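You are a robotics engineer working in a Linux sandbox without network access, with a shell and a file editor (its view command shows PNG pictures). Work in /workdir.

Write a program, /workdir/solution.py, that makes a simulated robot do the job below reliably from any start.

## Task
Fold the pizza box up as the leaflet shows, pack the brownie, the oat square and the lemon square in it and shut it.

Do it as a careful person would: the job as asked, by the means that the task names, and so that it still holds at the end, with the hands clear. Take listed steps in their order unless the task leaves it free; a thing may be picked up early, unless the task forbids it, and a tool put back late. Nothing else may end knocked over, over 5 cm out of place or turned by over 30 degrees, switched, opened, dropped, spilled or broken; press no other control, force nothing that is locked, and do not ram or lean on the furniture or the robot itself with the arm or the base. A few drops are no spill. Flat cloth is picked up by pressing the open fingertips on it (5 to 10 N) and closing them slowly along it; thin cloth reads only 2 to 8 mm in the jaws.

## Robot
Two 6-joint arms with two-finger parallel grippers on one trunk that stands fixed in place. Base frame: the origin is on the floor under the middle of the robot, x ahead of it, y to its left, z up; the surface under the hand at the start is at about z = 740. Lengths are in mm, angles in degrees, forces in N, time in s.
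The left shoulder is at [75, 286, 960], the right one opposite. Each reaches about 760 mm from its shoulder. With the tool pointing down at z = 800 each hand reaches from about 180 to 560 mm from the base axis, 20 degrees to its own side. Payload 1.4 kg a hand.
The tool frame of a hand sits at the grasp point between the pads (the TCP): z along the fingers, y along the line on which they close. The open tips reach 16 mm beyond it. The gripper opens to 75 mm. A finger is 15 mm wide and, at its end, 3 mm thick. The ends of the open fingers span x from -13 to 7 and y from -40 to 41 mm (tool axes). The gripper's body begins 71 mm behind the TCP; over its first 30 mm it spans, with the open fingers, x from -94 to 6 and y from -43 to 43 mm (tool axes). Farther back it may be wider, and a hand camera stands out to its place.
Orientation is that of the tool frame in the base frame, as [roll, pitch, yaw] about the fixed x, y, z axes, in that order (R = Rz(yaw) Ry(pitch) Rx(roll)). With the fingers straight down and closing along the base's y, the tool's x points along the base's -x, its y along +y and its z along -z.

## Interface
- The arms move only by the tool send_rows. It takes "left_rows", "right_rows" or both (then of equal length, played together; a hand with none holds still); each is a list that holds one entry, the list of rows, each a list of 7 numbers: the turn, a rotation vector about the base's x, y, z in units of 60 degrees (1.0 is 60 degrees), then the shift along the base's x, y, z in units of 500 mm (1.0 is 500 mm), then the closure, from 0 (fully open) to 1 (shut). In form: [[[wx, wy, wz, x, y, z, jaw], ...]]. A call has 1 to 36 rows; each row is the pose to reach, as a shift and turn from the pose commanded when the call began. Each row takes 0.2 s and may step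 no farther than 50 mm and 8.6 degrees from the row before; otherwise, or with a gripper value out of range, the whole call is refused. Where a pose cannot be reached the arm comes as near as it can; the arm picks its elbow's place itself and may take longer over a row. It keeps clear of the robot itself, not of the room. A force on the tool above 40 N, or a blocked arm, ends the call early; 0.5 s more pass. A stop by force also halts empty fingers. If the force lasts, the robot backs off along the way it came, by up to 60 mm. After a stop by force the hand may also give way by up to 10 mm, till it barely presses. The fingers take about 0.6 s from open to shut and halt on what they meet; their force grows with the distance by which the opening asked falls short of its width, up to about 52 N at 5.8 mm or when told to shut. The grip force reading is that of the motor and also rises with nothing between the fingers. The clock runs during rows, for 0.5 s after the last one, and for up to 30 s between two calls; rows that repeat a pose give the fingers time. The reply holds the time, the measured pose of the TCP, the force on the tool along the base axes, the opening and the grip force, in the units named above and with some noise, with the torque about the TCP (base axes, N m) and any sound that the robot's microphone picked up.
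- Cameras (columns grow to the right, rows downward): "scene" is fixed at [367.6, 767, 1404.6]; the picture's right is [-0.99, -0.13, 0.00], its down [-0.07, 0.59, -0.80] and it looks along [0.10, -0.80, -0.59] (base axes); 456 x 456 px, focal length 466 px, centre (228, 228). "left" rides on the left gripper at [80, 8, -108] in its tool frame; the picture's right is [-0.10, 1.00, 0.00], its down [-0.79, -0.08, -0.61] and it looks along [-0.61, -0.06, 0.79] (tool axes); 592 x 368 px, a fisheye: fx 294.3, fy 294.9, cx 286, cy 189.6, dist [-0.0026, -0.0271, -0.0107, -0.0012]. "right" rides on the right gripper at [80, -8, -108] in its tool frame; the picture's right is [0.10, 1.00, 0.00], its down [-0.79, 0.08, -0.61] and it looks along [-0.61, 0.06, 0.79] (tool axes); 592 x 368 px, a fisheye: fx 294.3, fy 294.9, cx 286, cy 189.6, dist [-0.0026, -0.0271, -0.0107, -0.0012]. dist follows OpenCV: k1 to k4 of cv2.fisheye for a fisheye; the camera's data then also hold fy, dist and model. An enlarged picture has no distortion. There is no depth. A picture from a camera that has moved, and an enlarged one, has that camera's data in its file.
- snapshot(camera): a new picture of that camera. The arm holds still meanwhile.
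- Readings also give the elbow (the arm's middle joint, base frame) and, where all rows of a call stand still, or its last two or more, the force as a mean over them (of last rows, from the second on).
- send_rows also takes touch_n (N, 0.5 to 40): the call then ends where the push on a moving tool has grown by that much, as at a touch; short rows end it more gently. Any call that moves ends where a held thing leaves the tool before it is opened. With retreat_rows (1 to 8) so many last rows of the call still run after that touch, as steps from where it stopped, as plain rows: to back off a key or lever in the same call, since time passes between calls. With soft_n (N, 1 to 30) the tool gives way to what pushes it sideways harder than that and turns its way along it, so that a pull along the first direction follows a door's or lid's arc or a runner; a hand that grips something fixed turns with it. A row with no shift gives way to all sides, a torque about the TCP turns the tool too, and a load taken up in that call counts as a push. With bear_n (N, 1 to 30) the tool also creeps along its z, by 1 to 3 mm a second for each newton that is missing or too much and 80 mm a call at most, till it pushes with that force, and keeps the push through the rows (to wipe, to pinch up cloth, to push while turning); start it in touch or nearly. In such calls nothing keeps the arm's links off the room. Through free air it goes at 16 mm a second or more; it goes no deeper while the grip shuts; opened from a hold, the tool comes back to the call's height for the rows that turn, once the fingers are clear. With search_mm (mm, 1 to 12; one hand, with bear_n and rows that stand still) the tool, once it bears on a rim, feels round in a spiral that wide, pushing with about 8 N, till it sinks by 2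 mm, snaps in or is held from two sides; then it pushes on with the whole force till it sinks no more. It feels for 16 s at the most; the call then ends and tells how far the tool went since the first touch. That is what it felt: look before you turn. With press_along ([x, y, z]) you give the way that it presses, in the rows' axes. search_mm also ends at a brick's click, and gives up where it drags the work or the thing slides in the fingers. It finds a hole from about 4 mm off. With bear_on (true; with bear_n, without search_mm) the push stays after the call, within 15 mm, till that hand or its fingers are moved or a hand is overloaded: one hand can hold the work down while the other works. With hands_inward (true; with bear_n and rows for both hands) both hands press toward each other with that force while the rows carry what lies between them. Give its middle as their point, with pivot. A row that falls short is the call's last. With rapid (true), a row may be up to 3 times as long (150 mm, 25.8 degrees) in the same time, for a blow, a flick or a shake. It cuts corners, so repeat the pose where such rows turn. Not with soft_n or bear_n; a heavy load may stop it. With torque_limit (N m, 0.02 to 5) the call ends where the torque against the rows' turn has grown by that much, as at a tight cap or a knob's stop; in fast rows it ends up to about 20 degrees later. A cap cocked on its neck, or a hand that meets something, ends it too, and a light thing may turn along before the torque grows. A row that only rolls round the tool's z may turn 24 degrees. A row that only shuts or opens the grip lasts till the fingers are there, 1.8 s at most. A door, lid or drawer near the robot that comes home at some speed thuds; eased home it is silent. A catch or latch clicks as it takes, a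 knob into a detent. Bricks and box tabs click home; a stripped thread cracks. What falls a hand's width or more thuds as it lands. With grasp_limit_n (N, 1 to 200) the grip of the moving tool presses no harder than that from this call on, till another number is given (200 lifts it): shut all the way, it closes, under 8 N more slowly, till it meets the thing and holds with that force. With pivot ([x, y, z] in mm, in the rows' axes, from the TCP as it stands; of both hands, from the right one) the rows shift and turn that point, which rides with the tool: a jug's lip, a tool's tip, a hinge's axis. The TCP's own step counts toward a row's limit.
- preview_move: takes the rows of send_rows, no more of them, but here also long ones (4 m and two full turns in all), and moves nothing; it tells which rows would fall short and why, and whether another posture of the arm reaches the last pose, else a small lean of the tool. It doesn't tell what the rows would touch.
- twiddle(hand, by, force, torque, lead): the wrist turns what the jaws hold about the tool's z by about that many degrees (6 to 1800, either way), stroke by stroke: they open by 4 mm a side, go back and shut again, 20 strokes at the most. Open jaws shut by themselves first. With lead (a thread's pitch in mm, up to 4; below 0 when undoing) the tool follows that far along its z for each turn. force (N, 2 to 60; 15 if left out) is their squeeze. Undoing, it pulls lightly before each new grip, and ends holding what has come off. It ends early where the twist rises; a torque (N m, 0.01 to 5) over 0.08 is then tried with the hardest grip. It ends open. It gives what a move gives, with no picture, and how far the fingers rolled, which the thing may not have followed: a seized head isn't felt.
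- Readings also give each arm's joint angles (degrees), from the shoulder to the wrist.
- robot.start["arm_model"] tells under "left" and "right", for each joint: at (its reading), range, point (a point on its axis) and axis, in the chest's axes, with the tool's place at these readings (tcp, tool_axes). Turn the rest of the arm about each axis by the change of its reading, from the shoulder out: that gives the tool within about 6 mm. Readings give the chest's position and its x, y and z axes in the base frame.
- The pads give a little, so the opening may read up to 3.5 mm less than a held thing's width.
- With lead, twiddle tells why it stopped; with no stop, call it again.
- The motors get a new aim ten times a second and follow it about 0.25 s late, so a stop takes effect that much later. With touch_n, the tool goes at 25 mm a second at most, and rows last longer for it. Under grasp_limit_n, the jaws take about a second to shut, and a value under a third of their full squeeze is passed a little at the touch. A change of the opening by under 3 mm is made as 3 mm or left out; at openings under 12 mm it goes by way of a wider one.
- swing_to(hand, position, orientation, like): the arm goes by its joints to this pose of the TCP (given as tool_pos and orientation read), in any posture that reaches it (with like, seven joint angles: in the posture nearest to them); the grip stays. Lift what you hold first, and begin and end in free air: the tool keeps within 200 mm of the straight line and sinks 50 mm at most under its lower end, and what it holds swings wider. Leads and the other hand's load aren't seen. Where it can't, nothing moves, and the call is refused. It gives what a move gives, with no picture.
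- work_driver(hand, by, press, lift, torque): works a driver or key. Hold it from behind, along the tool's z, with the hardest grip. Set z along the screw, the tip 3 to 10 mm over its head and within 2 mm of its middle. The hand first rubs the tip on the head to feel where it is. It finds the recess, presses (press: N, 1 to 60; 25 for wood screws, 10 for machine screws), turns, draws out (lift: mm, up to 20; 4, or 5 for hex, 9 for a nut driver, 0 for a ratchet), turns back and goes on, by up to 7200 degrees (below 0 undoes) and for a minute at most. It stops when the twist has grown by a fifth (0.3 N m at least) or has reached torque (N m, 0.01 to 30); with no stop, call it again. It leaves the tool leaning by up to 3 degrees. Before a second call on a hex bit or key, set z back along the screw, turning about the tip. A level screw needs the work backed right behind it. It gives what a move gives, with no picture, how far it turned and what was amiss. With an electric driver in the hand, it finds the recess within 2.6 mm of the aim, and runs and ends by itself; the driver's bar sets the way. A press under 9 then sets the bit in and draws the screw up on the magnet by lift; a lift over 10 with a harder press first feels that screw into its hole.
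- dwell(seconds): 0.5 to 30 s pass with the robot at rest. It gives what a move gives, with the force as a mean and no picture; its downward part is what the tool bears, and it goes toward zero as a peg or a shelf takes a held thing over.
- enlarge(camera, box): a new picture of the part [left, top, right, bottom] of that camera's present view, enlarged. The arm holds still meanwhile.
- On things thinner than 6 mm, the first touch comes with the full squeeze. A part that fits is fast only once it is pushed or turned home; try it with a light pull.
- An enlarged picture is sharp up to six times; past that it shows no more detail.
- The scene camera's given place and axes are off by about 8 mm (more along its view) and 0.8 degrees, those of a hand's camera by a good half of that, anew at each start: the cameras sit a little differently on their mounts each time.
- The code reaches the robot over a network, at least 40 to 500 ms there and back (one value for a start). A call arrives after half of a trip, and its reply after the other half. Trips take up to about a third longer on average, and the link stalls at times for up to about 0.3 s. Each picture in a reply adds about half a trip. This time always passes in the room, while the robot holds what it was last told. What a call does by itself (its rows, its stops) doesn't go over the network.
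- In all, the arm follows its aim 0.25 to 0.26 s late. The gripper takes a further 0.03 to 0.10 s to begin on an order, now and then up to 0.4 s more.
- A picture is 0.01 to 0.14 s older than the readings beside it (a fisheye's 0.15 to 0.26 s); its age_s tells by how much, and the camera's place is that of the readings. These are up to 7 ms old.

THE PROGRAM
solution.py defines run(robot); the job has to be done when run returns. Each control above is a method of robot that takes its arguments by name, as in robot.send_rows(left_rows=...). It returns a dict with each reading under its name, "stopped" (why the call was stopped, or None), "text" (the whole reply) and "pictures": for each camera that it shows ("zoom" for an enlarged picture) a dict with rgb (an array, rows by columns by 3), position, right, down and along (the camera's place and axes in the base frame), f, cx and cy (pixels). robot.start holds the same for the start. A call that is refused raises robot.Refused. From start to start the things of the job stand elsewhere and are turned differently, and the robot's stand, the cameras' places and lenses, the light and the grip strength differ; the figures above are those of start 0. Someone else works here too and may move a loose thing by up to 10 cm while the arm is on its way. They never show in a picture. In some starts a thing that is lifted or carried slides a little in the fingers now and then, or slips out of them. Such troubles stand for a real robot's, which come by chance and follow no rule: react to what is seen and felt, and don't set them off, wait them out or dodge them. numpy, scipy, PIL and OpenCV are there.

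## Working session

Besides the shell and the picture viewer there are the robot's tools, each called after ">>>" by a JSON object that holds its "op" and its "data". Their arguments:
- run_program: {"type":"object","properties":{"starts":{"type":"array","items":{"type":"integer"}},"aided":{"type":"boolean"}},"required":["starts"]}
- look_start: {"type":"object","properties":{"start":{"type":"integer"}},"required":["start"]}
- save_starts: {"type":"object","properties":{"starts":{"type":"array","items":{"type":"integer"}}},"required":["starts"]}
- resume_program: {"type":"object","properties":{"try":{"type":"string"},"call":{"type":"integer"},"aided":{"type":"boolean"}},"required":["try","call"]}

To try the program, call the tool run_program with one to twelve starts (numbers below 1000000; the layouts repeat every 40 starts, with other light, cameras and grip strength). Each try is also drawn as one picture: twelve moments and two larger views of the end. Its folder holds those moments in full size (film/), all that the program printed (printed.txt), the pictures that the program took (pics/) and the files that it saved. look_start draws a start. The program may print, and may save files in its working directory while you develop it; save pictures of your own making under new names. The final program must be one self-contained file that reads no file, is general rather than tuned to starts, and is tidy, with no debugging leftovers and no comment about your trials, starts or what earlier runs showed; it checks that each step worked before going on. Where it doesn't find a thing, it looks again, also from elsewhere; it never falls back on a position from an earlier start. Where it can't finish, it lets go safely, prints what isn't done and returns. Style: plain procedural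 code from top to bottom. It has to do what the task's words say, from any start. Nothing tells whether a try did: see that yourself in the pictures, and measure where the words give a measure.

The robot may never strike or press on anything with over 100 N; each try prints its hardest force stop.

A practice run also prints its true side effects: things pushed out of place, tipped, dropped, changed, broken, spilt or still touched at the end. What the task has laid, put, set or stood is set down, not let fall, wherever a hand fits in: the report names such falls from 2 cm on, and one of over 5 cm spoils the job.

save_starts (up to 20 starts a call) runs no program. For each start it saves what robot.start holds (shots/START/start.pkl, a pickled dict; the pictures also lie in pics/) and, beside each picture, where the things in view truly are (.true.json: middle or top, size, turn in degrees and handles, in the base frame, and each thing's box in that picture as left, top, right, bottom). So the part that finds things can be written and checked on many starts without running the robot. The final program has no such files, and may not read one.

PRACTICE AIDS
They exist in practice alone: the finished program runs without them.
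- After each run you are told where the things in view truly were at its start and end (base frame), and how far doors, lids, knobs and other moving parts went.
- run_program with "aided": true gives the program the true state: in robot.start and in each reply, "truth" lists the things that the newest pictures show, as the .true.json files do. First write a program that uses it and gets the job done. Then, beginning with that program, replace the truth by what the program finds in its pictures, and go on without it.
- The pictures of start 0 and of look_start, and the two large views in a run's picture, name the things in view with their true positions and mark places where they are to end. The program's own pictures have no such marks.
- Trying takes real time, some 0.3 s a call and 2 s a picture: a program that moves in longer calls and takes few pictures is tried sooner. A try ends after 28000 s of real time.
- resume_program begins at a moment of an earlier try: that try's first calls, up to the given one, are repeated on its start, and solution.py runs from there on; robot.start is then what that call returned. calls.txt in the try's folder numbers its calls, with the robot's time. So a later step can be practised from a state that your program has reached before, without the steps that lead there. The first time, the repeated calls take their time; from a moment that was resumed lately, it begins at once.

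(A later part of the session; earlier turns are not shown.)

```bash
cd /workdir; cat src/f_pack.py src/g_run.py
```

```text
# ---------------------------------------------------------------- the back wall and the lid

LID = [{'back wall': a, 'lid': b} for a in range(0, 91, 6) for b in range(0, 93, 4) if b < 2 * a + 5]
WINGS = {s: name + ' lid wing' for s, name in SIDE.items()}


def along(a):
    return np.array([0, cosd(a), sind(a)])


def lid_point(back, lid, r):
    return np.array([0, 81.6, 1.5]) + 47.3 * along(back) + r * along(back + lid)


def lid_angle():
    return S['angles']['back wall'] + S['angles']['lid']


def peg(back, lid, x, push=0, gap=0):
    """For the right hand: its shut fingers reach in from the side and lie against the lid's outer face."""
    inward = along(back + lid + 90)
    slope, yaw = np.interp(back + lid, [40, 80, 163], [10, 0, 50]), np.interp(back + lid, [50, 95], [15, 0])
    R = turn(UP, -yaw) @ leaning(0, 90 - slope, 90)
    edge = (72 - x) * (R[:, 2] @ inward / R[0, 2] + 0.3 * abs(R[:, 1] @ inward)) + 7 * abs(R[:, 0] @ inward)
    return pose(lid_point(back, lid, 112) + x * X_AXIS - (max(4, edge) + 1.5 + gap) * inward, R, 0, F=push * inward)


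def peg_sweep(back, lid, end, x):
    totals = np.linspace(back + lid, end, 9)
    backs = np.minimum(back + 0.9 * (totals - totals[0]), 90)
    return [peg(a, total - a, x, min((total - totals[0]) / 30, 2)) for a, total in zip(backs, totals)]


def clamp(tip, pitch, w=0, up=0, press=0, n=0):
    """For the left hand: the front wall is in its jaws, and the box is tipped up about its front edge."""
    hinge = np.array([0, -83, 0])
    return pose(hinge + turn(X_AXIS, tip) @ ([-14, -78.2, 32] - hinge) + up * UP, leaning(tip, -pitch), w, F=-press * UP, n=n)


def plan_raise():
    plans, sweep = [], peg_sweep(23, 18, 118, 45)
    for (s, hand), pitch in product(SIDE.items(), (27, 18)):
        pegs = sided(s, [shifted(sweep[0], 58 * X_AXIS)] + sweep)
        clamps = sided(s, [clamp(0, pitch, 30, 70), clamp(0, pitch, 30), clamp(0, pitch, n=5), clamp(22, pitch, press=2),
                           clamp(0, pitch, press=5), clamp(0, pitch, 30, n=3)])
        (score, B), (holding, H) = merit(hand, pegs), merit(OTHER[hand], clamps)
        score = min(score, holding, on_table([0, -90, 0]), 30)
        if score > 0:
            score = min(score, apart(B, H[2:4]).min() - 15)
        plans.append((score - (27 - pitch) / 3, hand, pegs, clamps))
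    return best_of(plans)


def sweep_lid(hand, pegs, clamps):
    """Tip the box so that a hand gets under the lid, and swing the lid past the upright and back."""
    holder = OTHER[hand]
    park(hand)
    approach(holder, clamps[0])
    work(holder, clamps[1:3], grasp_limit_n=200)
    if not 6 < opening(holder) < 13:
        raise Setback('the front wall is not in the jaws')
    work(holder, clamps[3:4], swing=4)
    travel(hand, on_box(pegs)[0])
    work(hand, pegs[1:2])
    work(holder, clamps[4:5], swing=4)
    for i in range(2, len(pegs), 2):
        work(hand, pegs[i:i + 2])
        if norm(pushing(hand)) > 8:
            break
    work(hand, [dict(k, F=0 * UP) for k in pegs[i::-1]])
    work(holder, [clamps[5], clamps[0]])
    S['angles'].update({'back wall': 44, 'lid': 6})


def raise_lid(ideal):
    for _ in range(4):
        attempt(sweep_lid, *arrange(ideal, plan_raise))
        look([LID], slanted(25))
        if lid_angle() > 38:
            return
    raise Unfinished('the lid does not stay up')


def lid_path(totals):
    """How back wall and lid share these angles, and the force on the wings that takes them there.

    The box is light. It stays in its place because the wrists turn the lid along till it is upright,
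    and because the hands then push down along it.
    """
    def sag(a, b):
        lid = 7.3 * cosd(a + b) - 0.7 * sind(a + b)
        return np.array([lid + 4.7 * cosd(a), 0.6 * lid])

    rest, backs, path = np.array([S['angles']['back wall'], S['angles']['lid']]), np.arange(0, 89, 0.25), []
    for total in totals:
        folds, shove = np.array([backs, total - backs]), np.interp(total, [62, 80, 108, 132], [0, 4, 4, 0])
        moments = [[6.5], [10.5]] * (np.minimum(folds - (rest + sag(*rest))[:, None], 0.4 * folds + 10) + sag(*folds))
        moments += np.interp(total, [min(rest.sum(), 54), 55, 84, 104], [0, -50, -50, 70])
        push = (moments[1] - 20 * shove) / 114
        i = abs(moments[0] - moments[1] - 47.3 * (push * cosd(folds[1]) - shove * sind(folds[1]))).argmin()
        path.append((*folds[:, i], push[i] * along(total + 90) - shove * along(total)))
    return path


def on_wing(s, tilt, lean, w, wing, back, lid, force=0, gap=0):
    """The outer finger against a wing's edge or face, with the push that holds the wing at this angle."""
    depth = 37.8 * sind(min(wing, 90)) - 21
    by_edge, by_tip = 37.8 * cosd(wing) - 21 * np.tan(np.radians(lean)), depth * cosd(wing) / sind(wing)
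    push = max(wing - min(S['angles'][WINGS[s]], 61), 0) / np.interp(by_tip - by_edge, [-2, 2], [8, 5.1])
    tip = lid_point(back, lid, 114) + depth * along(back + lid + 90) + s * (74 + max(by_edge, by_tip) + gap) * X_AXIS
    return pose(tip, leaning(tilt, s * lean, 90), w, (0, -s * w / 2, 14), force / 2 - s * push * X_AXIS, 1)


def drawn_back(hand, k):
    """The way back along the fingers, as far as the arm reaches."""
    way = [shifted(k, -by * k['R'][:, 2], F=0 * UP, n=8) for by in (8, 20, 35, 50, 70)]
    return [way[0], way[max(np.cumprod(backward(hand, *tool_poses(way))[1] > 1).sum() - 1, 0)]]


def wing_way(s, lean, first, last, path):
    """Come to a wing, squeeze it in and swing the lid down by it, with the hand tilted so far at first and at last.

    The inner finger leans away from the lid's flap, passes round it and ends on top of the lid, where it does the pushing.
    """
    back, lid, rest = (S['angles'][name] for name in ('back wall', 'lid', WINGS[s]))
    away, start = min(back + lid + 6, 62), min(back + lid, 83)
    beside = dict(on_wing(s, away, 18, 36, rest, back, lid, gap=14), n=0)
    stages = np.array([(away, 18, rest), (away, 18, (rest + 76) / 2), (away, 18, 76), (first, lean, 96)])
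    way = [on_wing(s, tilt, leant, 36, wing, back, lid) for tilt, leant, wing in np.array(
        [np.interp(range(-3, 25), [0, 4, 8, 20], column) for column in stages.T]).T]
    for a, b, force in path:
        tilt = np.interp(a + b, [start, 84, 92, 155], [first, *[min(first + 1.15 * (84 - start), 80)] * 2, last])
        snug = 19.5 / max(-cosd(a + b - tilt), 0.1) / sind(lean)
        w = np.interp(a + b - tilt, [min(back + lid - first + 8, 40), 48, 115, 140], [36, 66, 66, min(snug, 66)])
        way.append(on_wing(s, tilt, lean, w, 96, a, b, force))
    return [shifted(beside, 45 * along(away + 90)), beside], way + way[-1:] * 4


def plan_wings():
    options, path = {hand: [] for hand in HANDS}, lid_path(np.linspace(lid_angle(), 158.5, 44))
    for (s, hand), lean, first, last in product(SIDE.items(), (58, 50), (33, 42), (18, 0)):
        coming, way = wing_way(s, lean, first, last, path)
        score, B = merit(hand, coming + way[3::8] + [shifted(way[-1], -70 * way[-1]['R'][:, 2], F=0 * UP)])
        options[hand].append((min(score, 30) - (58 - lean) / 2 - (first - 15 - last) / 6, B, (coming, way)))
    (a, A, left), (b, B, right) = best_of(options['left']), best_of(options['right'])
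    gap = min(apart(A[i], B[i]).min() for i in range(3, 11)) if min(a, b) > 0 else 0
    return min(a, b, gap, on_table([0, -130, 0])), {'left': left, 'right': right}


def swing_lid(least, ways):
    """Both hands squeeze the wings in and take the lid down by them, till they rub inside the side walls."""
    for hand in HANDS:
        park(hand)
    for hand in HANDS:
        approach(hand, ways[hand][0][0])
    move_hands({hand: on_box(ways[hand][0][1:]) for hand in HANDS}, grasp_limit_n=10)
    more = least
    for i in range(0, len(ways['left'][1]), 4):
        step = {hand: on_box([dict(k, F=k['F'] - s * more * X_AXIS) for k in ways[hand][1][i:i + 4]]) for s, hand in SIDE.items()}
        move_hands(step)
        left, right = (to_box(step[hand][-1]['p']) - to_box(touching(hand)) for hand in HANDS)
        if max(abs(left[2]), abs(right[2]), abs(right[0] - left[0])) > 20 or (i > 24 and right[0] - left[0] > 10):
            break
        more = np.clip(more + 0.15 * (left[0] - right[0]) * (i > 4), least, 5)
    else:
        S['angles'].update({'back wall': 89, 'lid': 71})
    move_hands({hand: drawn_back(hand, way[-1]) for hand, way in step.items()})


def plan_press():
    plans, edge, pointing = [(-99,)], LEANS[:, :, 0], LEANS[:, :, 2]
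    on_lid = lid_point(S['angles']['back wall'], S['angles']['lid'], 112) + 9 * UP
    for s, hand in SIDE.items():
        presses = holds(OTHER[hand], [on_lid - 14 * s * X_AXIS], 12, LEANS[(pointing[:, 2] < -0.85) & (s * pointing[:, 0] > 0)])
        score, spots, turns, B, _ = holds(hand, [(10 * s, -88, 77)], 0, LEANS[(pointing[:, 1] > 0.4) & (edge[:, 1] > -0.3)])
        for i in (-score).argsort()[:20]:
            clear, press = best_hold(presses, B[i] + [[[0]], [[35]]] * S['place'][1][:, 1])
            plans.append((min(score[i], clear, 22) + 5 * turns[i, 1, 2], hand, pose(spots[i], turns[i], 0), press))
    return best_of(plans)


def press_lid(hand, nudge, press):
    """One hand presses the lid down, while the other holds its flap in, so that this passes behind the front wall."""
    def pressing(total, force):
        return dict(press, p=lid_point(89, total - 89, 112) + [press['p'][0], 0, 2], F=-force * UP, n=4)

    def down_to(total):
        return to_box(fingertips(holder))[2] < pressing(total, 0)['p'][2]

    holder, above = OTHER[hand], shifted(nudge, [0, -15, 40])
    park(hand)
    approach(holder, shifted(press, 45 * UP))
    work(holder, [press, pressing(lid_angle(), 3.5)], grasp_limit_n=20)
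    for force in np.arange(3.5, 14, 1.5):
        if not down_to(160.5):
            work(holder, [pressing(161, force)])
    work(holder, [pressing(max(lid_angle(), 161), 3.5)])
    travel(hand, on_box([above])[0])
    work(hand, [nudge, shifted(nudge, [0, 22, -2], F=np.array([0, 2.5, 1]), n=6)], wait=1)
    for force in (7, 11):
        if not down_to(169):
            work(holder, [pressing(171, force)])
    work(hand, [shifted(nudge, 4 * Y_AXIS, n=4), above])
    if down_to(169):
        work(holder, [dict(pressing(180, 13), n=8)], wait=3)
        S['angles'].update({'back wall': 89, 'lid': 91})
    park(hand)
    lift_off(holder)


def shut_lid(ideal):
    rest, least = {wing: max(S['angles'][wing], 52) for wing in WINGS.values()}, -1
    for _ in range(8):
        pressed = lid_angle() > 146
        if pressed:
            attempt(press_lid, *arrange(ideal, plan_press))
        else:
            least += attempt(swing_lid, min(least, 2), *arrange(ideal, plan_wings))
        look([[dict(k, **{wing: 89 if sum(k.values()) > 140 else rest[wing] for wing in rest})
               for k in LID if pressed or sum(k.values()) < 170],
              [{'lid flap': angle} for angle in (S['angles']['lid flap'], 45, 20)]], slanted(40, range(180, 361, 30)))
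        if S['angles']['lid flap'] < 60:
            raise Unfinished("the lid's flap is bent outward")
        if pressed and lid_angle() > 175:
            return
    raise Unfinished('the lid does not stay shut')


# ---------------------------------------------------------------- the cakes

CAKE = 42.0
CAKE_SPOTS = [(0, -26), (-36, 32), (36, 32)]
CAKE_BLUES = {'brownie': (-0.29, 0.14), 'oat square': (-0.57, -0.21), 'lemon square': (-1.24, -0.49)}


def squareness(view, P):
    """For each turn, how much each point of a level grid looks like the middle of a cake's top; and whether it is seen.

    Such a top is mottled, has the colour of one of the cakes, and has four straight edges round it.
    """
    eye = camera(view)
    U = project(view['lens'], eye, P)
    tint = cv2.remap(view['tint'], U.astype('f4'), None, cv2.INTER_LINEAR).astype('f4')
    seen = in_picture(U) & ~behind_arms(view['arms'], eye[0], P.reshape(-1, 3)).reshape(U.shape[:2])
    seen = cv2.blur(seen.astype('f4'), (27, 27)) > 0.9
    shades = cv2.GaussianBlur(tint[..., :2] + tint[..., 2:], (0, 0), 1)
    xx, xy, yy = (cv2.Sobel(shades, -1, a, 2 - a) / 4 for a in range(3))
    specks = cv2.blur(np.clip((-(xx + yy) / 2 - 1.2 * np.hypot((xx - yy) / 2, xy)) / 0.005 - 0.7, 0, 1).max(2), (11, 11))
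    mottle = np.prod([np.roll(specks, shift, (0, 1)) for shift in product((-5, 5), repeat=2)], 0) ** 0.25
    red, blue = cv2.split(cv2.blur(tint[..., :2], (4, 4)))
    even = np.max([cv2.blur(((red > 0.22) & (low < blue) & (blue < high)).astype('f4'), (21, 21))
                   for low, high in CAKE_BLUES.values()], 0)
    inside = cv2.blur(cv2.dilate(np.clip(6 * even - 4.3, 0, 1) * np.clip(10 * mottle, 0, 1), np.ones((5, 5))), (5, 5))
    scores, middle = [], (len(P) - 1) / 2
    for yaw in range(0, 90, 6):
        M, sides = cv2.getRotationMatrix2D((middle, middle), -yaw, 1), 1
        turned = cv2.warpAffine(tint * np.float32([2, 1.5, 1]), M, seen.shape, borderMode=cv2.BORDER_REPLICATE)
        slopes = [(v * v).sum(2) for v in np.gradient(turned, axis=(0, 1))]
        for axis, kernel in enumerate(((22, 2), (2, 22))):
            change = cv2.blur(np.maximum(slopes[axis] - 5 * slopes[1 - axis], 0) / (sum(slopes) + 0.015 ** 2), kernel) + 0.03
            sides = sides * np.roll(change, 15, axis) * np.roll(change, -15, axis)
        scores.append(cv2.warpAffine(sides ** 0.25, M, seen.shape, flags=cv2.INTER_LINEAR | cv2.WARP_INVERSE_MAP))
    return seen * inside * np.array(scores), seen


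def cakes_in(views, middle, radius, heights):
    """The cakes round a spot whose tops are at one of these heights: the middle of each top and its turn, surest first."""
    axis, scores, found = np.arange(-radius, radius + 1, 1.5), [], []
    P = np.array([np.dstack(np.meshgrid(middle[0] + axis, middle[1] + axis, [TABLE + z], indexing='ij')) for z in heights])
    if not views:
        return []
    for level in P:
        score, seen = (sum(part) for part in zip(*[squareness(view, level) for view in views]))
        scores.append(score / np.maximum(seen, min(len(views), 1.5)))
    yaws, scores = 6 * np.argmax(scores, 1), np.max(scores, 1)
    while scores.max() > 0.3:
        best = np.unravel_index(scores.argmax(), scores.shape)
        found.append((P[best], yaws[best]))
        scores[norm((P - P[best])[..., :2]) < 36] = 0
    return found


def views_on(hand, target, radius, count):
    """Pictures of a spot from different sides."""
    points = target + radius * turn(UP, np.arange(0, 360, 15)) @ X_AXIS
    attempt(park, OTHER[hand])
    Q, origins, seen = viewpoints(hand, target, 190 + 0.7 * radius, points)
    p, R = forward(hand, Q)
    eyes, score, views = p + R @ S['cameras'][hand][1][0], seen.mean(1) - 0.02 * abs(off_by(origins, [UP]) - 22), []
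    for _ in range(min(count, len(Q))):
        best = (score - 0.1 * abs(Q - S[hand]['aim']).max(1)).argmax()
        attempt(lambda: views.append(go_and_see(hand, Q[best])))
        score -= np.exp(-norm(eyes - eyes[best]) / 90)
    return views


def in_box(p):
    return abs(to_box(p)[:2]).max() < 75


def loose_cakes(offset):
    """The cakes on the board or on the table, to the right of the box."""
    middle = np.array([430, min(S['place'][0][1] - 300, -160), TABLE + 31]) + offset
    cakes = cakes_in(views_on('right', middle, 200 - norm(offset) / 2, 4), middle, 290, (31, 19))
    return [cake for cake in cakes if not in_box(cake[0])]


def packed_cakes(hand):
    """Where the cakes are that can be seen in the box, on its floor or on one another."""
    cakes = cakes_in(views_on(hand, from_box([0, 0, 22]), 60, 2), S['place'][0], 110, (22, 41))
    return [to_box(p)[:2] for p, _ in cakes if in_box(p)]


def cake_spot():
    """A free spot on the box's floor or, if there is none, on top of another cake."""
    spots = np.array(CAKE_SPOTS + list(product(range(-42, 43, 14), range(-26, 39, 8))), float)
    for other in S['packed'][:2]:
        spots = spots[(abs(spots - other) > [50, 53]).any(1)]
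    return (spots[0], 5.5) if len(spots) else (np.clip(S['packed'][0], [-42, -26], [42, 38]), 24.5)


def plan_cake(cake, cakes):
    plans, local, (spot, z) = [(-99,)], to_box(cake[0] - 15.5 * UP), cake_spot()
    others = np.array([to_box(p) for p, _ in cakes if p is not cake[0]] + [999 * UP])
    for (s, hand), pitch, quarter in product(SIDE.items(), (15, 25, 35, 45), range(4)):
        spin, level = cake[1] - yaw_of(S['place'][1]) + 90 * quarter, leaning(0, s * pitch, 90 + 90 * s)
        held, halfway = turn(UP, spin) @ level, turn(UP, ((spin + 180) % 360 - 180) / 2) @ level
        gate, low = np.array([np.clip(local[0], -125, 125), spot[1], 75]), 53 if abs(local[0]) > 170 else 75
        taking = [pose(local + 50 * UP, held, 75), pose(local + 8 * UP, held, 70), pose(local, held, 70)]
        carrying = [pose([*local[:2], low], held, 0), pose([*(local + gate)[:2] / 2, low], halfway, 0), pose(gate, level, 0),
                    pose([*spot, 73], level, 0), pose([*spot, z], level, 0)]
        way = [shifted(k, (47.5 - local[2]) * UP) for k in taking] + [shifted(k, 8 * UP, w=CAKE) for k in carrying]
        Q, margin, _, aimed = reach(hand, on_box(taking + carrying))
        gap = min(norm(others - local - 15.5 * UP - 38 * side * held[:, 1]).min() for side in SIDE) - 30
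        score = min(4 * margin.min(), 2 * off_body(hand, aimed).min(), 3 * gap, merit(hand, way, ())[0], 30)
        plans.append((score - 99 * (abs(np.diff(Q[:, 5])).max() > 2) - abs(pitch - 22) / 5 - 2 * abs(Q[0, 5] - Q[-1, 5]),
                      hand, cake, taking, carrying))
    return best_of(plans)


def holding_cake(hand):
    return CAKE - 12 < opening(hand) < CAKE + 7


def carry(hand, way, **options):
    if holding_cake(hand):
        work(hand, way, **options)
    if not holding_cake(hand):
        raise Setback('no cake is in the jaws')


def lower(hand, low):
    """Lower a cake in small steps till it rests, for it may have slid down in the fingers. Gives the last waypoint."""
    lags = []
    for up in (19, 14, 10, 6.5, 3, 0):
        step = shifted(low, up * UP, n=2 * bool(lags))
        carry(hand, [step])
        lags.append(to_box(fingertips(hand))[2] - step['p'][2])
        if lags[-1] > min(lags) + 3.5:
            break
    return step


def pack_cake(hand, cake, taking, carrying):
    """Take a cake with a light grip and set it down in the box. If the way there is barred, set it down where it was."""
    park(OTHER[hand])
    travel(hand, on_box(taking)[0], wait=1)
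    shifts = [(p - cake[0]) @ S['place'][1] for p, yaw in cakes_in([snapshot(hand)], cake[0], 60, [cake[0][2] - TABLE])
              if norm(p - cake[0]) < 14 and abs((yaw - cake[1] + 45) % 90 - 45) < 15]
    if not shifts and all(norm(p - cake[0]) > 8 for p in S['doubted']):
        S['doubted'].append(cake[0])
        raise Setback('the cake has moved')
    taking = [shifted(k, sum(shifts)) for k in taking]
    work(hand, taking[1:])
    work(hand, [dict(taking[-1], w=0, n=2)], grasp_limit_n=4, wait=6)
    try:
        carry(hand, carrying[:-1], wait=1)
        glance(hand)
        resting = lower(hand, carrying[-1])
    except Setback:
        if holding_cake(hand):
            p, R = forward(hand, S[hand]['aim'])
            work(hand, [pose([*to_box(p + R @ TIP)[:2], 75], S['place'][1].T @ R, 0), shifted(taking[0], 10 * UP, w=0)])
            lower(hand, dict(taking[-1], w=0))
        raise
    S['packed'].insert(0, resting['p'][:2])
    work(hand, [dict(resting, w=55, n=3), dict(carrying[-2], w=55)])


def pack_cakes(ideal):
    S['packed'], S['doubted'], seen = [], [], []
    for n, offset in enumerate(np.array([(0, 0, 0), (0, 0, 0), (-110, 90, 0), (0, 0, 0), (130, 0, 0), (-60, -130, 0)] * 2)):
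        cakes = loose_cakes(offset)[:3 - len(seen)]
        cakes.sort(key=lambda cake: norm(cake[0] - S['place'][0]))
        look([LID], slanted(25))
        if not cakes and len(S['packed']) >= 3 and n > 1:
            return
        for i, cake in enumerate(cakes):
            if not attempt(pack_cake, *arrange(ideal, plan_cake, cake, cakes[i:])):
                break
        seen = packed_cakes(HANDS[n % 2 - 1])
        if len(seen) >= 3:
            return look([LID], slanted(25))
        S['packed'] = seen + [p for p in S['packed'] if all(norm(p - other) > 25 for other in seen)]
    raise Unfinished('only %d of the cakes are seen in the box' % len(seen))


# ---------------------------------------------------------------- the job

def station(x, nearest, farthest=1000, sideways=(60, 150), yaw=-90):
    """A good place for the box: about x ahead of the robot, and within these distances of the table's edge."""
    return np.clip(x, S['edge'] + nearest, S['edge'] + farthest), np.clip(S['place'][0][1], *sideways), yaw


def fold_sides():
    for name in SIDE.values():
        fold_flap(name + ' side', station(400, 140, 235))


def fold_ears():
    for sy, sx in product(SIDE, SIDE):
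        fold_ear(sx, sy, station(400, 140, 240, (70, 130), -99))


def fold_front_wall():
    fold_front(station(400, 140, sideways=(100, 150)))


def fold_lid_flaps():
    for name in ('right lid wing', 'left lid wing', 'lid flap'):
        fold_flap(name, station(242, -20, sideways=(185, 250)))


STEPS = [('finding the box', survey), ('folding the sides up', fold_sides), ('folding the ears in', fold_ears),
         ('locking the front wall', fold_front_wall), ("creasing the lid's wings and flap", fold_lid_flaps),
         ('raising the back wall and the lid', lambda: raise_lid(station(365, 100))),
         ('packing the cakes', lambda: pack_cakes(station(365, 100))),
         ('shutting the lid', lambda: shut_lid(station(365, 150)))]


def run(robot):
    S.update(robot=robot, reply=robot.start, errors={hand: ERRORS for hand in HANDS}, things=[], clicks=0, margin=6,
             angles={name: 0 for name in PANELS}, place=placed(360, 130, -90), alarm=0)
    for hand in HANDS:
        take_over(hand, 75)
    for n, (_, step) in enumerate(STEPS):
        try:
            step()
        except Unfinished as reason:
            print('Stopped because %s. Not done: %s.' % (reason, ', '.join(name for name, _ in STEPS[n:])))
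            break
    recover()
    for hand in HANDS:
        attempt(park, hand)
```

```bash
cd /workdir; cat src/z_dev.py tmp/main.py dev/mk.sh dev/det.sh dev/ed.py dev/dry.py
```

```text
# ---- dev only
import pickle,time,traceback
np.set_printoptions(precision=1,suppress=True,linewidth=170)
TMAX=9999;LOG=[];OUT=[];TRUTH={};RESUME=None;FIX=True;SEEN={};VIEWS=[];FIRST=0;LAST=99;NOW=[0];MARK=[]
def say(*a):
    OUT.append(' '.join(str(x) for x in a));open('out.txt','a').write(OUT[-1]+'\n')
def print(*a): say(len(LOG),'PRINT',*a)
def note(r):
    TRUTH.update({t['name'].replace('pizza box ',''):t for t in r.get('truth',[])})
class Spy:
    def __init__(s,r): s.r=r;s.start=r.start;s.Refused=r.Refused
    def __getattr__(s,n):
        def f(**k):
            if LOG and LOG[-1][2] is None: LOG[-1][2]=state()
            r=getattr(s.r,n)(**k);q=dict(r)
            if r.get('pictures'): q['pictures']={c:dict(p,rgb=cv2.imencode('.png',p['rgb'])[1]) for c,p in r['pictures'].items()}
            LOG.append([n,q,None]);note(r)
            lines=[l for l in r['text'].split('\n') if l and not l.startswith(('left_','right_','chest','time','left joints','right joints','stops so'))]
            if n in('send_rows','swing_to') and lines: say('!!',len(LOG),' '.join(lines)[:170])
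            return r
        return f
def state(): return dict({k:(type(v)(v) if isinstance(v,(dict,list)) else v) for k,v in S.items() if k not in('robot','things','reply')},step=NOW[0])
def true_angles(): return {n:t['now'] for n,t in TRUTH.items() if 'now' in t}
def ab(n): return ''.join(w[0] for w in n.split())
def tr():
    b=TRUTH.get('pizza box')
    if not b: return ''
    return f"{b['centre'][0]:.0f},{b['centre'][1]:.0f},{b['yaw']:.0f}"+(f" t{b['tilt']:.0f} " if b.get('tilt') else ' ')+' '.join(ab(n)+f"{a:.0f}" for n,a in sorted(true_angles().items()) if (abs(a-SEEN.get(n,0))>1.5) and not SEEN.update({n:a}))
fm=lambda v:','.join(f'{x:.0f}' for x in v)
def rep(tag,*hs):
    t=''
    for h in hs:
        p,R=forward(h,true_joints(h));g,GR=forward(h,S[h]['aim']);off=S[h]['off'];BR=S['place'][1]
        t+=f" {h[0]} {fm(to_box(g+GR@off))} e{fm((p+R@off-g-GR@off)@BR)} F{fm(pushing(h)@BR)} w{opening(h):.1f}"
    say(len(LOG),str(tag)+t,'|',tr())
def true_spot():
    b=TRUTH['pizza box'];return np.array([*b['centre'][:2],b['yaw']])+S.get('gauge',0)
def wrap(name):
    def deco(f):
        old=globals()[name];globals()[name]=lambda *a,**k:f(old,*a,**k)
    return deco
@wrap('follow')
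def _(old,*a,**k):
    if LOG: LOG[-1][2]=state()
    old(*a,**k)
@wrap('move_hands')
def _(old,ways,*a,**k):
    old(ways,*a,**k);rep('  .',*ways)
@wrap('snapshot')
def _(old,hand):
    v=old(hand);v['call']=len(LOG);return v
@wrap('locate')
def _(old,view,choices=()):
    VIEWS.append(dict(kind='locate',call=view['call'],state=state(),choices=choices,truth=dict(TRUTH)))
    q,place,angles=old(view,choices)
    if not TRUTH: say(len(LOG),'look',view['hand'][0],f'q{q:.2f}',fm(spot_of(place)),' '.join(f'{ab(n)}{angles[n]:.0f}' for o in choices for n in o[0]));return q,place,angles
    d=spot_of(place)-true_spot();T=true_angles();asked=[n for o in choices for n in o[0]]
    bad=norm(d[:2])>7 or abs(d[2])>3 or q<=.5 or any(abs(angles[n]-T.get(n,0))>(5 if n not in('wall top','inner wall') else 12) for n in asked)
    say(len(LOG),'look'+' BAD'*int(bad),view['hand'][0],f'q{q:.2f} d{fm(d)}',' '.join(f'{ab(n)}{angles[n]:.0f}/{T.get(n,0):.0f}' for n in PANELS if n in asked or abs(angles[n]-T.get(n,0))>5),'|',tr())
    if FIX:
        if bad: place,q=placed(*true_spot()),1
        angles={n:T.get(n,0) if bad or abs(a-T.get(n,0))>6 else a for n,a in angles.items()}
        if T.get('inner wall',0)>80 and T.get('wall top',0)>74 and T['front wall']>86: angles.update(LATCHED)
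    return q,place,angles
@wrap('glance')
def _(old,hand):
    before=S['place'];st=None
    try: old(hand);verdict='ok'
    except Setback as e:
        if 'moved' not in str(e): raise
        verdict='moved'
    VIEWS.append(dict(kind='glance',call=len(LOG),state=dict(state(),place=before),truth=dict(TRUTH)))
    if not TRUTH: 
        say(len(LOG),'glance',hand[0],verdict,fm(spot_of(S['place'])-spot_of(before)))
    else:
        d=spot_of(S['place'])-true_spot();say(len(LOG),'glance',hand[0],verdict,'before',fm(spot_of(before)-true_spot()),'after',fm(d))
        if FIX:
            if norm(spot_of(before)-true_spot())<14 and norm(d)>7: S['place']=before
            verdict='moved' if norm(spot_of(before)-true_spot())>14 else 'ok'
    if verdict=='moved': raise Setback('the box has moved')
@wrap('map_table')
def _(old,views):
    old(views)
    if TRUTH: S['gauge']=spot_of(S['place'])-true_spot()
    say(len(LOG),'survey',[int(100*v['quality']) for v in views],'gauge',S.get('gauge'),'edge',S['edge'],TRUTH.get('carbon cartridge',{}).get('centre',[0])[0]-164,fm(spot_of(S['place'])))
    cv2.imwrite('map.png',np.dstack([np.clip(d*4,0,255) for d,_ in S['things'][:3]]).astype('u1')[::-1,::-1])
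@wrap('arrange')
def _(old,ideal,planner,*a):
    t=time.process_time();sc=[]
    def pl(*a):
        p=planner(*a);sc.append(p[0]);return p
    if LOG: MARK.append(len(LOG))
    if S['reply']['time']>TMAX: raise Unfinished('dev time limit')
    say(len(LOG),'=>',planner.__name__,*[x for x in a if isinstance(x,(str,int))])
    p=old(ideal,pl,*a);say(len(LOG),'planned',p[0] if isinstance(p[0],str) else 'both',f'score {sc[-1]:.0f} n{len(sc)} cpu{time.process_time()-t:.0f} t{S["reply"]["time"]:.0f}',fm(spot_of(S['place'])));return p
@wrap('drag')
def _(old,target):
    say(len(LOG),'drag',fm(spot_of(S['place'])),'->',fm(target));old(target)
@wrap('cakes_in')
def _(old,views,middle,radius,heights):
    F=old(views,middle,radius,heights);VIEWS.append(dict(kind='cakes',calls=[v['call'] for v in views],args=(middle,radius,heights),state=state(),truth=dict(TRUTH)))
    say(len(LOG),'cakes',len(views),*[fm([*p,y]) for p,y in F],'| true',*[fm([*TRUTH[n]['centre'][:2],TRUTH[n]['foot_top_z'][1],TRUTH[n]['yaw']%90]) for n in CAKE_BLUES if n in TRUTH]);return F
GOON=()
def main():
    for n,(name,step) in enumerate(STEPS):
        if FIRST<=n<=LAST:
            NOW[0]=n;say(len(LOG),'=====',name,f'cpu{time.process_time():.0f}')
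            try: step()
            except Unfinished as e:
                if n not in GOON or 'time limit' in str(e): raise
                say(len(LOG),'Unfinished:',e);S['bad']=1
            dump()
            if n==4 and S.get('bad'): break
    recover()
    for hand in HANDS: attempt(park,hand)
def stamp(r): return (r['time'],tuple(r['left_tool_pos']),tuple(r['right_tool_pos'])) if 'time' in r else r.get('stamp') or tuple(np.r_[[np.r_[p['position'],p['along']] for p in r.get('pictures',{}).values()]].ravel().round(4))
def dump():
    pickle.dump([stamp(x[1]) for x in LOG],open('times.pkl','wb'))
    if LOG: LOG[-1][2]=state()
    pickle.dump(LOG,open('log.pkl','wb'));pickle.dump(VIEWS,open('views.pkl','wb'))
    pickle.dump({k:v for k,v in S.items() if k!='robot'},open('state.pkl','wb'))
def run(robot):
    global FIRST,RESUME
    open('out.txt','w').close()
    S.update(robot=Spy(robot), reply=robot.start, errors={hand: ERRORS for hand in HANDS}, things=[],clicks=0,margin=6,angles={name: 0 for name in PANELS}, place=placed(360, 130, -90),alarm=0)
    if robot.start.get('time',1)>0:
        import glob,os
        for d in sorted(glob.glob('/workdir/runs/*/times.pkl'))[::-1]:
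            hit=[i+1 for i,k in enumerate(pickle.load(open(d,'rb'))) if k==stamp(robot.start)]
            if hit: RESUME=(d.split('/')[-2],hit[0]);break
        say('resume',RESUME)
    if RESUME:
        d=f'/workdir/runs/{RESUME[0]}/';L=pickle.load(open(d+'log.pkl','rb'))[:RESUME[1]];S.update(pickle.load(open(d+'state.pkl','rb')))
        for t,r,st in L:
            LOG.append([t,dict({k:v for k,v in r.items() if k!='pictures'},stamp=stamp(r)),st]);note(r)
            if 'left_tool_pos' in r: S['reply']=r
        S.update(st);FIRST=FIRST or S.pop('step')
    else:
        note(robot.start)
        for hand in HANDS: take_over(hand,75)
    try: main()
    except Exception as e: say(traceback.format_exc()[-700:])
    finally: say(len(LOG),'end',f't{S["reply"]["time"]:.0f} cpu{time.process_time():.0f}',tr());dump()
LAST=7;TMAX=2200;GOON=(3,);FIX=False
#!/bin/bash
cd /workdir; cat src/[a-y]_*.py src/z_dev.py tmp/main.py > solution.py
#!/bin/bash
# det.sh RUN_startN a b
awk -v a=$2 -v b=$3 '{n=($1=="!!")?$2:$1} n>=a&&n<=b' /workdir/runs/$1/out.txt | grep -v -E "glance . ok|=>|PRINT" | sed 's/  \. / /; s/(the readings are.*//' | cut -c1-${4:-130}
def sub(f,a,b,n=1):
    s=open('/workdir/src/'+f).read(); assert s.count(a)>=1,(f,a); assert n==0 or s.count(a)==n,(f,a,s.count(a)); open('/workdir/src/'+f,'w').write(s.replace(a,b))
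def cut(f,a,b,new):
    """replace from the start of a up to the start of b"""
    s=open('/workdir/src/'+f).read();i=s.index(a);j=s.index(b,i+1) if b else len(s);open('/workdir/src/'+f,'w').write(s[:i]+new+s[j:])
A,B,C,D,E,F,G,Z='a_arm.py b_box.py c_see.py d_look.py e_fold.py f_pack.py g_run.py z_dev.py'.split()
#!/usr/bin/env python3
# dry run of the whole job on layouts with an ideal robot: dry.py [-v] [first-last steps] layouts...
import os,sys,glob,pickle,time,traceback
os.environ['OMP_NUM_THREADS']=os.environ['OPENBLAS_NUM_THREADS']='1'
exec(''.join(open(f).read() for f in sorted(glob.glob('/workdir/src/[a-y]_*.py'))))
LAY=pickle.load(open('/workdir/tmp/lay.pkl','rb'));args=sys.argv[1:];V='-v' in args;args=[a for a in args if a!='-v']
fm=lambda v:','.join(f'{x:.0f}' for x in v)
def wrap(name):
    def deco(f):
        old=globals()[name];globals()[name]=lambda *a,**k:f(old,*a,**k)
    return deco
OUT=[];T=[0];TAG=['']
def say(x): OUT.append(x)
def send(jobs,**k):
    for h,rows in jobs.items(): S[h].update(sent=rows[-1,:6],w=rows[-1,6]);T[0]+=(1+.2*len(rows))/len(jobs)
def true_joints(h): return S[h]['aim']
def fingertips(h): p,R=forward(h,S[h]['aim']);return p+R@TIP
def bend_strip(h,arc): arc and work(h,arc)
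def pushing(h): return np.zeros(3)
def opening(h): return dict(tip_tray=2.5,roll_over=9,sweep_lid=9,holding_cake=41,drag=2.5,ratchet=38).get(sys._getframe(1).f_code.co_name,S[h]['w'])
@wrap('follow')
def _(old,jobs,*a,**k):
    for h,(Q,W,push) in jobs.items():
        B=balls(h,Q,np.array(W,float));a_=apart(B,arm_now(OTHER[h])).min();r=min(room(B).min(),off_body(h,aimed_balls(h,Q,np.array(W,float),push)).min())
        who=[f.name for f in traceback.extract_stack()[2:] if f.name not in('_','<lambda>','attempt','move','work','move_hands')][-2:]
        if a_<12 or r<0: say(f"?{'.'.join(who)}:{h[0]} room{r:.0f} apart{a_:.0f}")
    old(jobs,*a,**k)
def snapshot(h): T[0]+=1
def locate(v,choices): return np.float64(1),S['place'],{k:np.float64(a) for k,a in S['angles'].items()}
def glance(h): pass
def print(*a): say('!'+' '.join(map(str,a))+'@'+','.join(f'{f.name}:{f.lineno}' for f in traceback.extract_tb(a[-1].__traceback__)[1:-1]) if isinstance(a[-1],Exception) else str(a))
def recover(): pass
def swing_true(h): pass
@wrap('ratchet')
def _(old,h,g,*a): old(h,g,*a);S['angles'][TAG[0]]=44 if 'wing' not in TAG[0] else 10 if a[0]<5 else 55
@wrap('stroke')
def _(old,h,g,a,b,*c): old(h,g,a,b,*c);S["angles"][TAG[0]]=.6*(b-16.5)
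@wrap('sweep_ear')
def _(old,sx,sy,*a): old(sx,sy,*a);S['angles'][ear_name(sx,sy)]=87
@wrap('tip_tray')
def _(old,*a): old(*a);S['angles']['front wall']=15
@wrap('roll_over')
def _(old,*a): old(*a);S["angles"].update(LATCHED);S['clicks']+=2;S["clicks"]+=2
@wrap('drag')
def _(old,t): old(t);say('drag>'+fm(spot_of(S['place'])))
@wrap('arrange')
def _(old,ideal,planner,*a):
    if a and isinstance(a[0],str): TAG[0]=a[0]
    sc=[]
    def pl(*a):
        p=planner(*a);sc.append(p[0]);return p
    try: p=old(ideal,pl,*a)
    except Unfinished: say(f'{planner.__name__} best {max(sc):.0f} of {len(sc)}');raise
    sc.append(max(sc) if len(sc)>=60 else sc[-1])
    if V or len(sc)>5 or sc[-1]<10: say(f"{planner.__name__[5:]}{'' if not a or isinstance(a[0],tuple) else a}:{p[0][0] if isinstance(p[0],str) else 'b'}{sc[-1]:.0f}/n{len(sc)}")
    return p
@wrap('swing_lid')
def _(old,*a): old(*a);S['angles'].update({'back wall':87,'lid':71})
def cakes_in(v,m,r,h):
    C=sorted([(np.array([*L[n]['centre'][:2],771.]),L[n]['yaw']) for n in('brownie','oat square','lemon square')],key=lambda c:norm(c[0]-S['place'][0]))
    return [(from_box([*p,22]),0) for p in S['packed']] if r==110 else C[len(S['packed']):]
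def world():
    b=L['pizza box'];S['place']=placed(*b['centre'][:2],b['yaw']);x,y=GRID[...,0],GRID[...,1]
    if 'carbon cartridge' in L: c=np.array(L['carbon cartridge']['centre'][:2])
    else:
        n,k=[(n,k) for n,k in(('mineral cartridge',85),('sediment cartridge',170)) if n in L][0];c=np.array(L[n]['centre'][:2])-[k,0]
    S['edge']=e=c[0]-164;C=np.array([L[n]['centre'][:2] for n in('brownie','oat square','lemon square')]);u=np.linalg.svd(C-C.mean(0))[2][0];d=GRID[...,:2]-C.mean(0)
    board=(abs(d@u)<138)&(abs(d@[-u[1],u[0]])<58);cart=np.min([np.hypot(x-c[0]-k,y-c[1]) for k in(0,85,170)],0)<21
    tall=((x>e+560)&(y<c[1]-290))|((x>e+390)&(abs(y-c[1])<50))
    S['things']=[(distances(board|cart|tall),772),(distances(cart|tall),845),(distances(tall),940),(distances(tall&(x>e+520)),1000)]
first,last=map(int,args.pop(0).split('-')) if '-' in args[0] else (1,9)
for s in map(int,args):
    L=LAY[s];st=pickle.load(open(f'/workdir/shots/{s}/start.pkl','rb'));OUT.clear();T[0]=0;t0=time.process_time()
    class Rb: Refused=KeyError
    S.clear();S.update(robot=Rb,reply=st,errors={h:ERRORS for h in HANDS},margin=6,clicks=0,angles={n:0 for n in PANELS})
    for h in HANDS: take_over(h,75)
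    S['balance']={h:table_colour(st['pictures'][h]) for h in HANDS};S['cameras']={h:(v['lens'],v['mount']) for h in HANDS for v in[view_of(h,st['pictures'][h])]};world();say(f"[{s}] {fm(spot_of(S['place']))} e{S['edge']:.0f}")
    if first>1: S['angles'].update({'left side':84,'right side':84})
    if first>2: S['angles'].update({n:87 for n in PANELS if 'ear' in n})
    if first>3: S['angles'].update(LATCHED)
    if first>4: S['angles'].update({'lid flap':93,'left lid wing':55,'right lid wing':55})
    if first>5: S['angles'].update({'back wall':36,'lid':11})
    try:
        for n,(name,step) in enumerate(STEPS):
            if first<=n<=last: say(f'|{n}');step()
    except Unfinished as e: say('UNFINISHED '+str(e))
    except Exception: say(traceback.format_exc()[-250:])
    sys.stdout.write(' '.join(OUT)+f' t{T[0]:.0f} cpu{time.process_time()-t0:.0f}\n');sys.stdout.flush()
```

```bash
cd /workdir; (timeout 400 python3 dev/dry.py -v 4-4 1 2 3 4 6 7 10 11 12 14 2>&1 | cut -c1-420); cat dev/env.py; cat tmp/t48.py
```

```text
[1] 383,165,-89 e225 |4 drag>242,185,-90 flap('right lid wing', 32, False):l24/n4 flap('right lid wing', 51, False):l21/n2 flap('left lid wing', 32, False):l24/n2 flap('left lid wing', 51, False):l21/n2 flap('lid flap', 51, True):l18/n2 flap('lid flap', 51, True):l18/n2 flap('lid flap', 51, True):l18/n2 flap('lid flap', 51, np.True_):l18/n2 flap('lid flap', 51, np.True_):l18/n2 flap('lid flap', 51, np.True_):l18/n2 t
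[2] 385,136,-58 e225 |4 drag>242,185,-90 flap('right lid wing', 32, False):l24/n3 flap('right lid wing', 51, False):l21/n2 flap('left lid wing', 32, False):l24/n2 flap('left lid wing', 51, False):l21/n2 flap('lid flap', 51, True):l18/n2 flap('lid flap', 51, True):l18/n2 flap('lid flap', 51, True):l18/n2 flap('lid flap', 51, np.True_):l18/n2 flap('lid flap', 51, np.True_):l18/n2 flap('lid flap', 51, np.True_):l18/n2 t
[3] 342,179,-86 e175 |4 drag>242,185,-90 flap('right lid wing', 32, False):l21/n4 flap('right lid wing', 51, False):l19/n2 flap('left lid wing', 32, False):l24/n2 flap('left lid wing', 51, False):l21/n2 flap('lid flap', 51, True):l18/n2 flap('lid flap', 51, True):l18/n2 flap('lid flap', 51, True):l18/n2 flap('lid flap', 51, np.True_):l18/n2 flap('lid flap', 51, np.True_):l18/n2 flap('lid flap', 51, np.True_):l18/n2 t
[4] 369,217,-87 e225 |4 drag>242,217,-90 flap('right lid wing', 32, False):l24/n4 flap('right lid wing', 51, False):l21/n2 flap('left lid wing', 32, False):l24/n2 flap('left lid wing', 51, False):l21/n2 flap('lid flap', 51, True):l18/n2 flap('lid flap', 51, True):l18/n2 flap('lid flap', 51, True):l18/n2 flap('lid flap', 51, np.True_):l18/n2 flap('lid flap', 51, np.True_):l18/n2 flap('lid flap', 51, np.True_):l18/n2 t
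[6] 326,218,-101 e125 |4 drag>242,218,-90 flap('right lid wing', 32, False):l24/n4 flap('right lid wing', 51, False):l21/n2 flap('left lid wing', 32, False):l24/n2 flap('left lid wing', 51, False):l21/n2 flap('lid flap', 51, True):l18/n2 flap('lid flap', 51, True):l18/n2 flap('lid flap', 51, True):l18/n2 flap('lid flap', 51, np.True_):l18/n2 flap('lid flap', 51, np.True_):l18/n2 flap('lid flap', 51, np.True_):l18/n2 
[7] 330,112,-57 e175 |4 drag>242,185,-90 flap('right lid wing', 32, False):l24/n4 flap('right lid wing', 51, False):l21/n2 flap('left lid wing', 32, False):l24/n2 flap('left lid wing', 51, False):l21/n2 flap('lid flap', 51, True):l18/n2 flap('lid flap', 51, True):l18/n2 flap('lid flap', 51, True):l18/n2 flap('lid flap', 51, np.True_):l18/n2 flap('lid flap', 51, np.True_):l18/n2 flap('lid flap', 51, np.True_):l18/n2 t
[10] 360,176,-114 e175 |4 drag>242,185,-90 flap('right lid wing', 32, False):l24/n4 flap('right lid wing', 51, False):l21/n2 flap('left lid wing', 32, False):l24/n2 flap('left lid wing', 51, False):l21/n2 flap('lid flap', 51, True):l18/n2 flap('lid flap', 51, True):l18/n2 flap('lid flap', 51, True):l18/n2 flap('lid flap', 51, np.True_):l18/n2 flap('lid flap', 51, np.True_):l18/n2 flap('lid flap', 51, np.True_):l18/n2
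[11] 385,216,-100 e175 |4 drag>242,216,-90 flap('right lid wing', 32, False):l24/n4 flap('right lid wing', 51, False):l21/n2 flap('left lid wing', 32, False):l24/n2 flap('left lid wing', 51, False):l21/n2 flap('lid flap', 51, True):l18/n2 flap('lid flap', 51, True):l18/n2 flap('lid flap', 51, True):l18/n2 flap('lid flap', 51, np.True_):l18/n2 flap('lid flap', 51, np.True_):l18/n2 flap('lid flap', 51, np.True_):l18/n2
[12] 458,67,-74 e175 |4 drag>242,125,-90 flap('right lid wing', 32, False):l19/n4 flap('right lid wing', 51, False):l20/n2 drag>257,155,-102 flap('left lid wing', 32, False):l16/n9 flap('left lid wing', 51, False):l15/n2 drag>242,155,-90 flap('lid flap', 51, True):l18/n4 flap('lid flap', 51, True):l18/n2 flap('lid flap', 51, True):l18/n2 flap('lid flap', 51, np.True_):l18/n2 flap('lid flap', 51, np.True_):l18/n2 flap
[14] 330,206,-62 e175 |4 drag>242,206,-90 flap('right lid wing', 32, False):l24/n3 flap('right lid wing', 51, False):l21/n2 flap('left lid wing', 32, False):l24/n2 flap('left lid wing', 51, False):l21/n2 flap('lid flap', 51, True):l18/n2 flap('lid flap', 51, True):l18/n2 flap('lid flap', 51, True):l18/n2 flap('lid flap', 51, np.True_):l18/n2 flap('lid flap', 51, np.True_):l18/n2 flap('lid flap', 51, np.True_):l18/n2 
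import pickle,glob,sys,time,numpy as np
exec(''.join(open(f).read() for f in sorted(glob.glob('/workdir/src/[a-y]_*.py'))))
np.set_printoptions(precision=1,suppress=True,linewidth=170)
fm=lambda v:','.join(f'{x:.0f}' for x in v)
def ab(n): return ''.join(w[0] for w in n.split())
def rundir(n): return (glob.glob('/workdir/runs/'+n) or sorted(glob.glob('/workdir/runs/%s*'%n)))[-1]
def loadrun(n): return pickle.load(open(rundir(n)+'/log.pkl','rb'))
def pic_view(LOG,n):
    """view of the snapshot that was call n"""
    r=LOG[n-1][1];h=list(r['pictures'])[0];p=dict(r['pictures'][h]);p['rgb']=cv2.imdecode(p['rgb'],1)
    S['reply']=[x[1] for x in LOG[:n] if 'left_tool_pos' in x[1]][-1];v=view_of(h,p);v['rgb']=p['rgb'];return v
def truth_of(r): return {t['name'].replace('pizza box ',''):t for t in r.get('truth',[])}
def openrun(run):
    """log and recorded views of a run, with S set up"""
    d=rundir(run);L=pickle.load(open(d+'/log.pkl','rb'));V=pickle.load(open(d+'/views.pkl','rb'))
    S.clear();S.update(pickle.load(open(d+'/state.pkl','rb')))
    if 'balance' not in S:
        st=pickle.load(open('/workdir/shots/%s/start.pkl'%d.split('start')[1],'rb'));S['balance']={h:table_colour(st['pictures'][h]) for h in HANDS}
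    return L,V
def view_at(L,n):
    st=L[n-1][2]
    if st: S.update({k:v for k,v in st.items() if k in HANDS or k=='errors'})
    return pic_view(L,n)
exec(open('dev/pe.py').read())
D={tag(x):x for x in load(*os.environ.get("SETS","71").split(",")) if x['kind']==sys.argv[1]};ims=[]
for t in sys.argv[2:]:
    x=D[t];v=setup(x);before=(S['place'],dict(S['angles']));q,place,ang=locate(v,x['choices']) if sys.argv[1]=='locate' else (0,*before)
    T={k:a for k,a in x['T'].items() if k in PANELS};print(t,fm(spot_of(before[0])-x['spot']),x['tilt'],[f'{ab(n)}{before[1][n]:.0f}/{a:.0f}' for n,a in T.items() if abs(a-before[1][n])>5])
    ims.append(label(draw(v,[(placed(*x['spot']),dict(ang,**T)),(place,ang)],list(PANELS),400,10),f'{t} q{q:.2f}'))
montage(ims,3)
```

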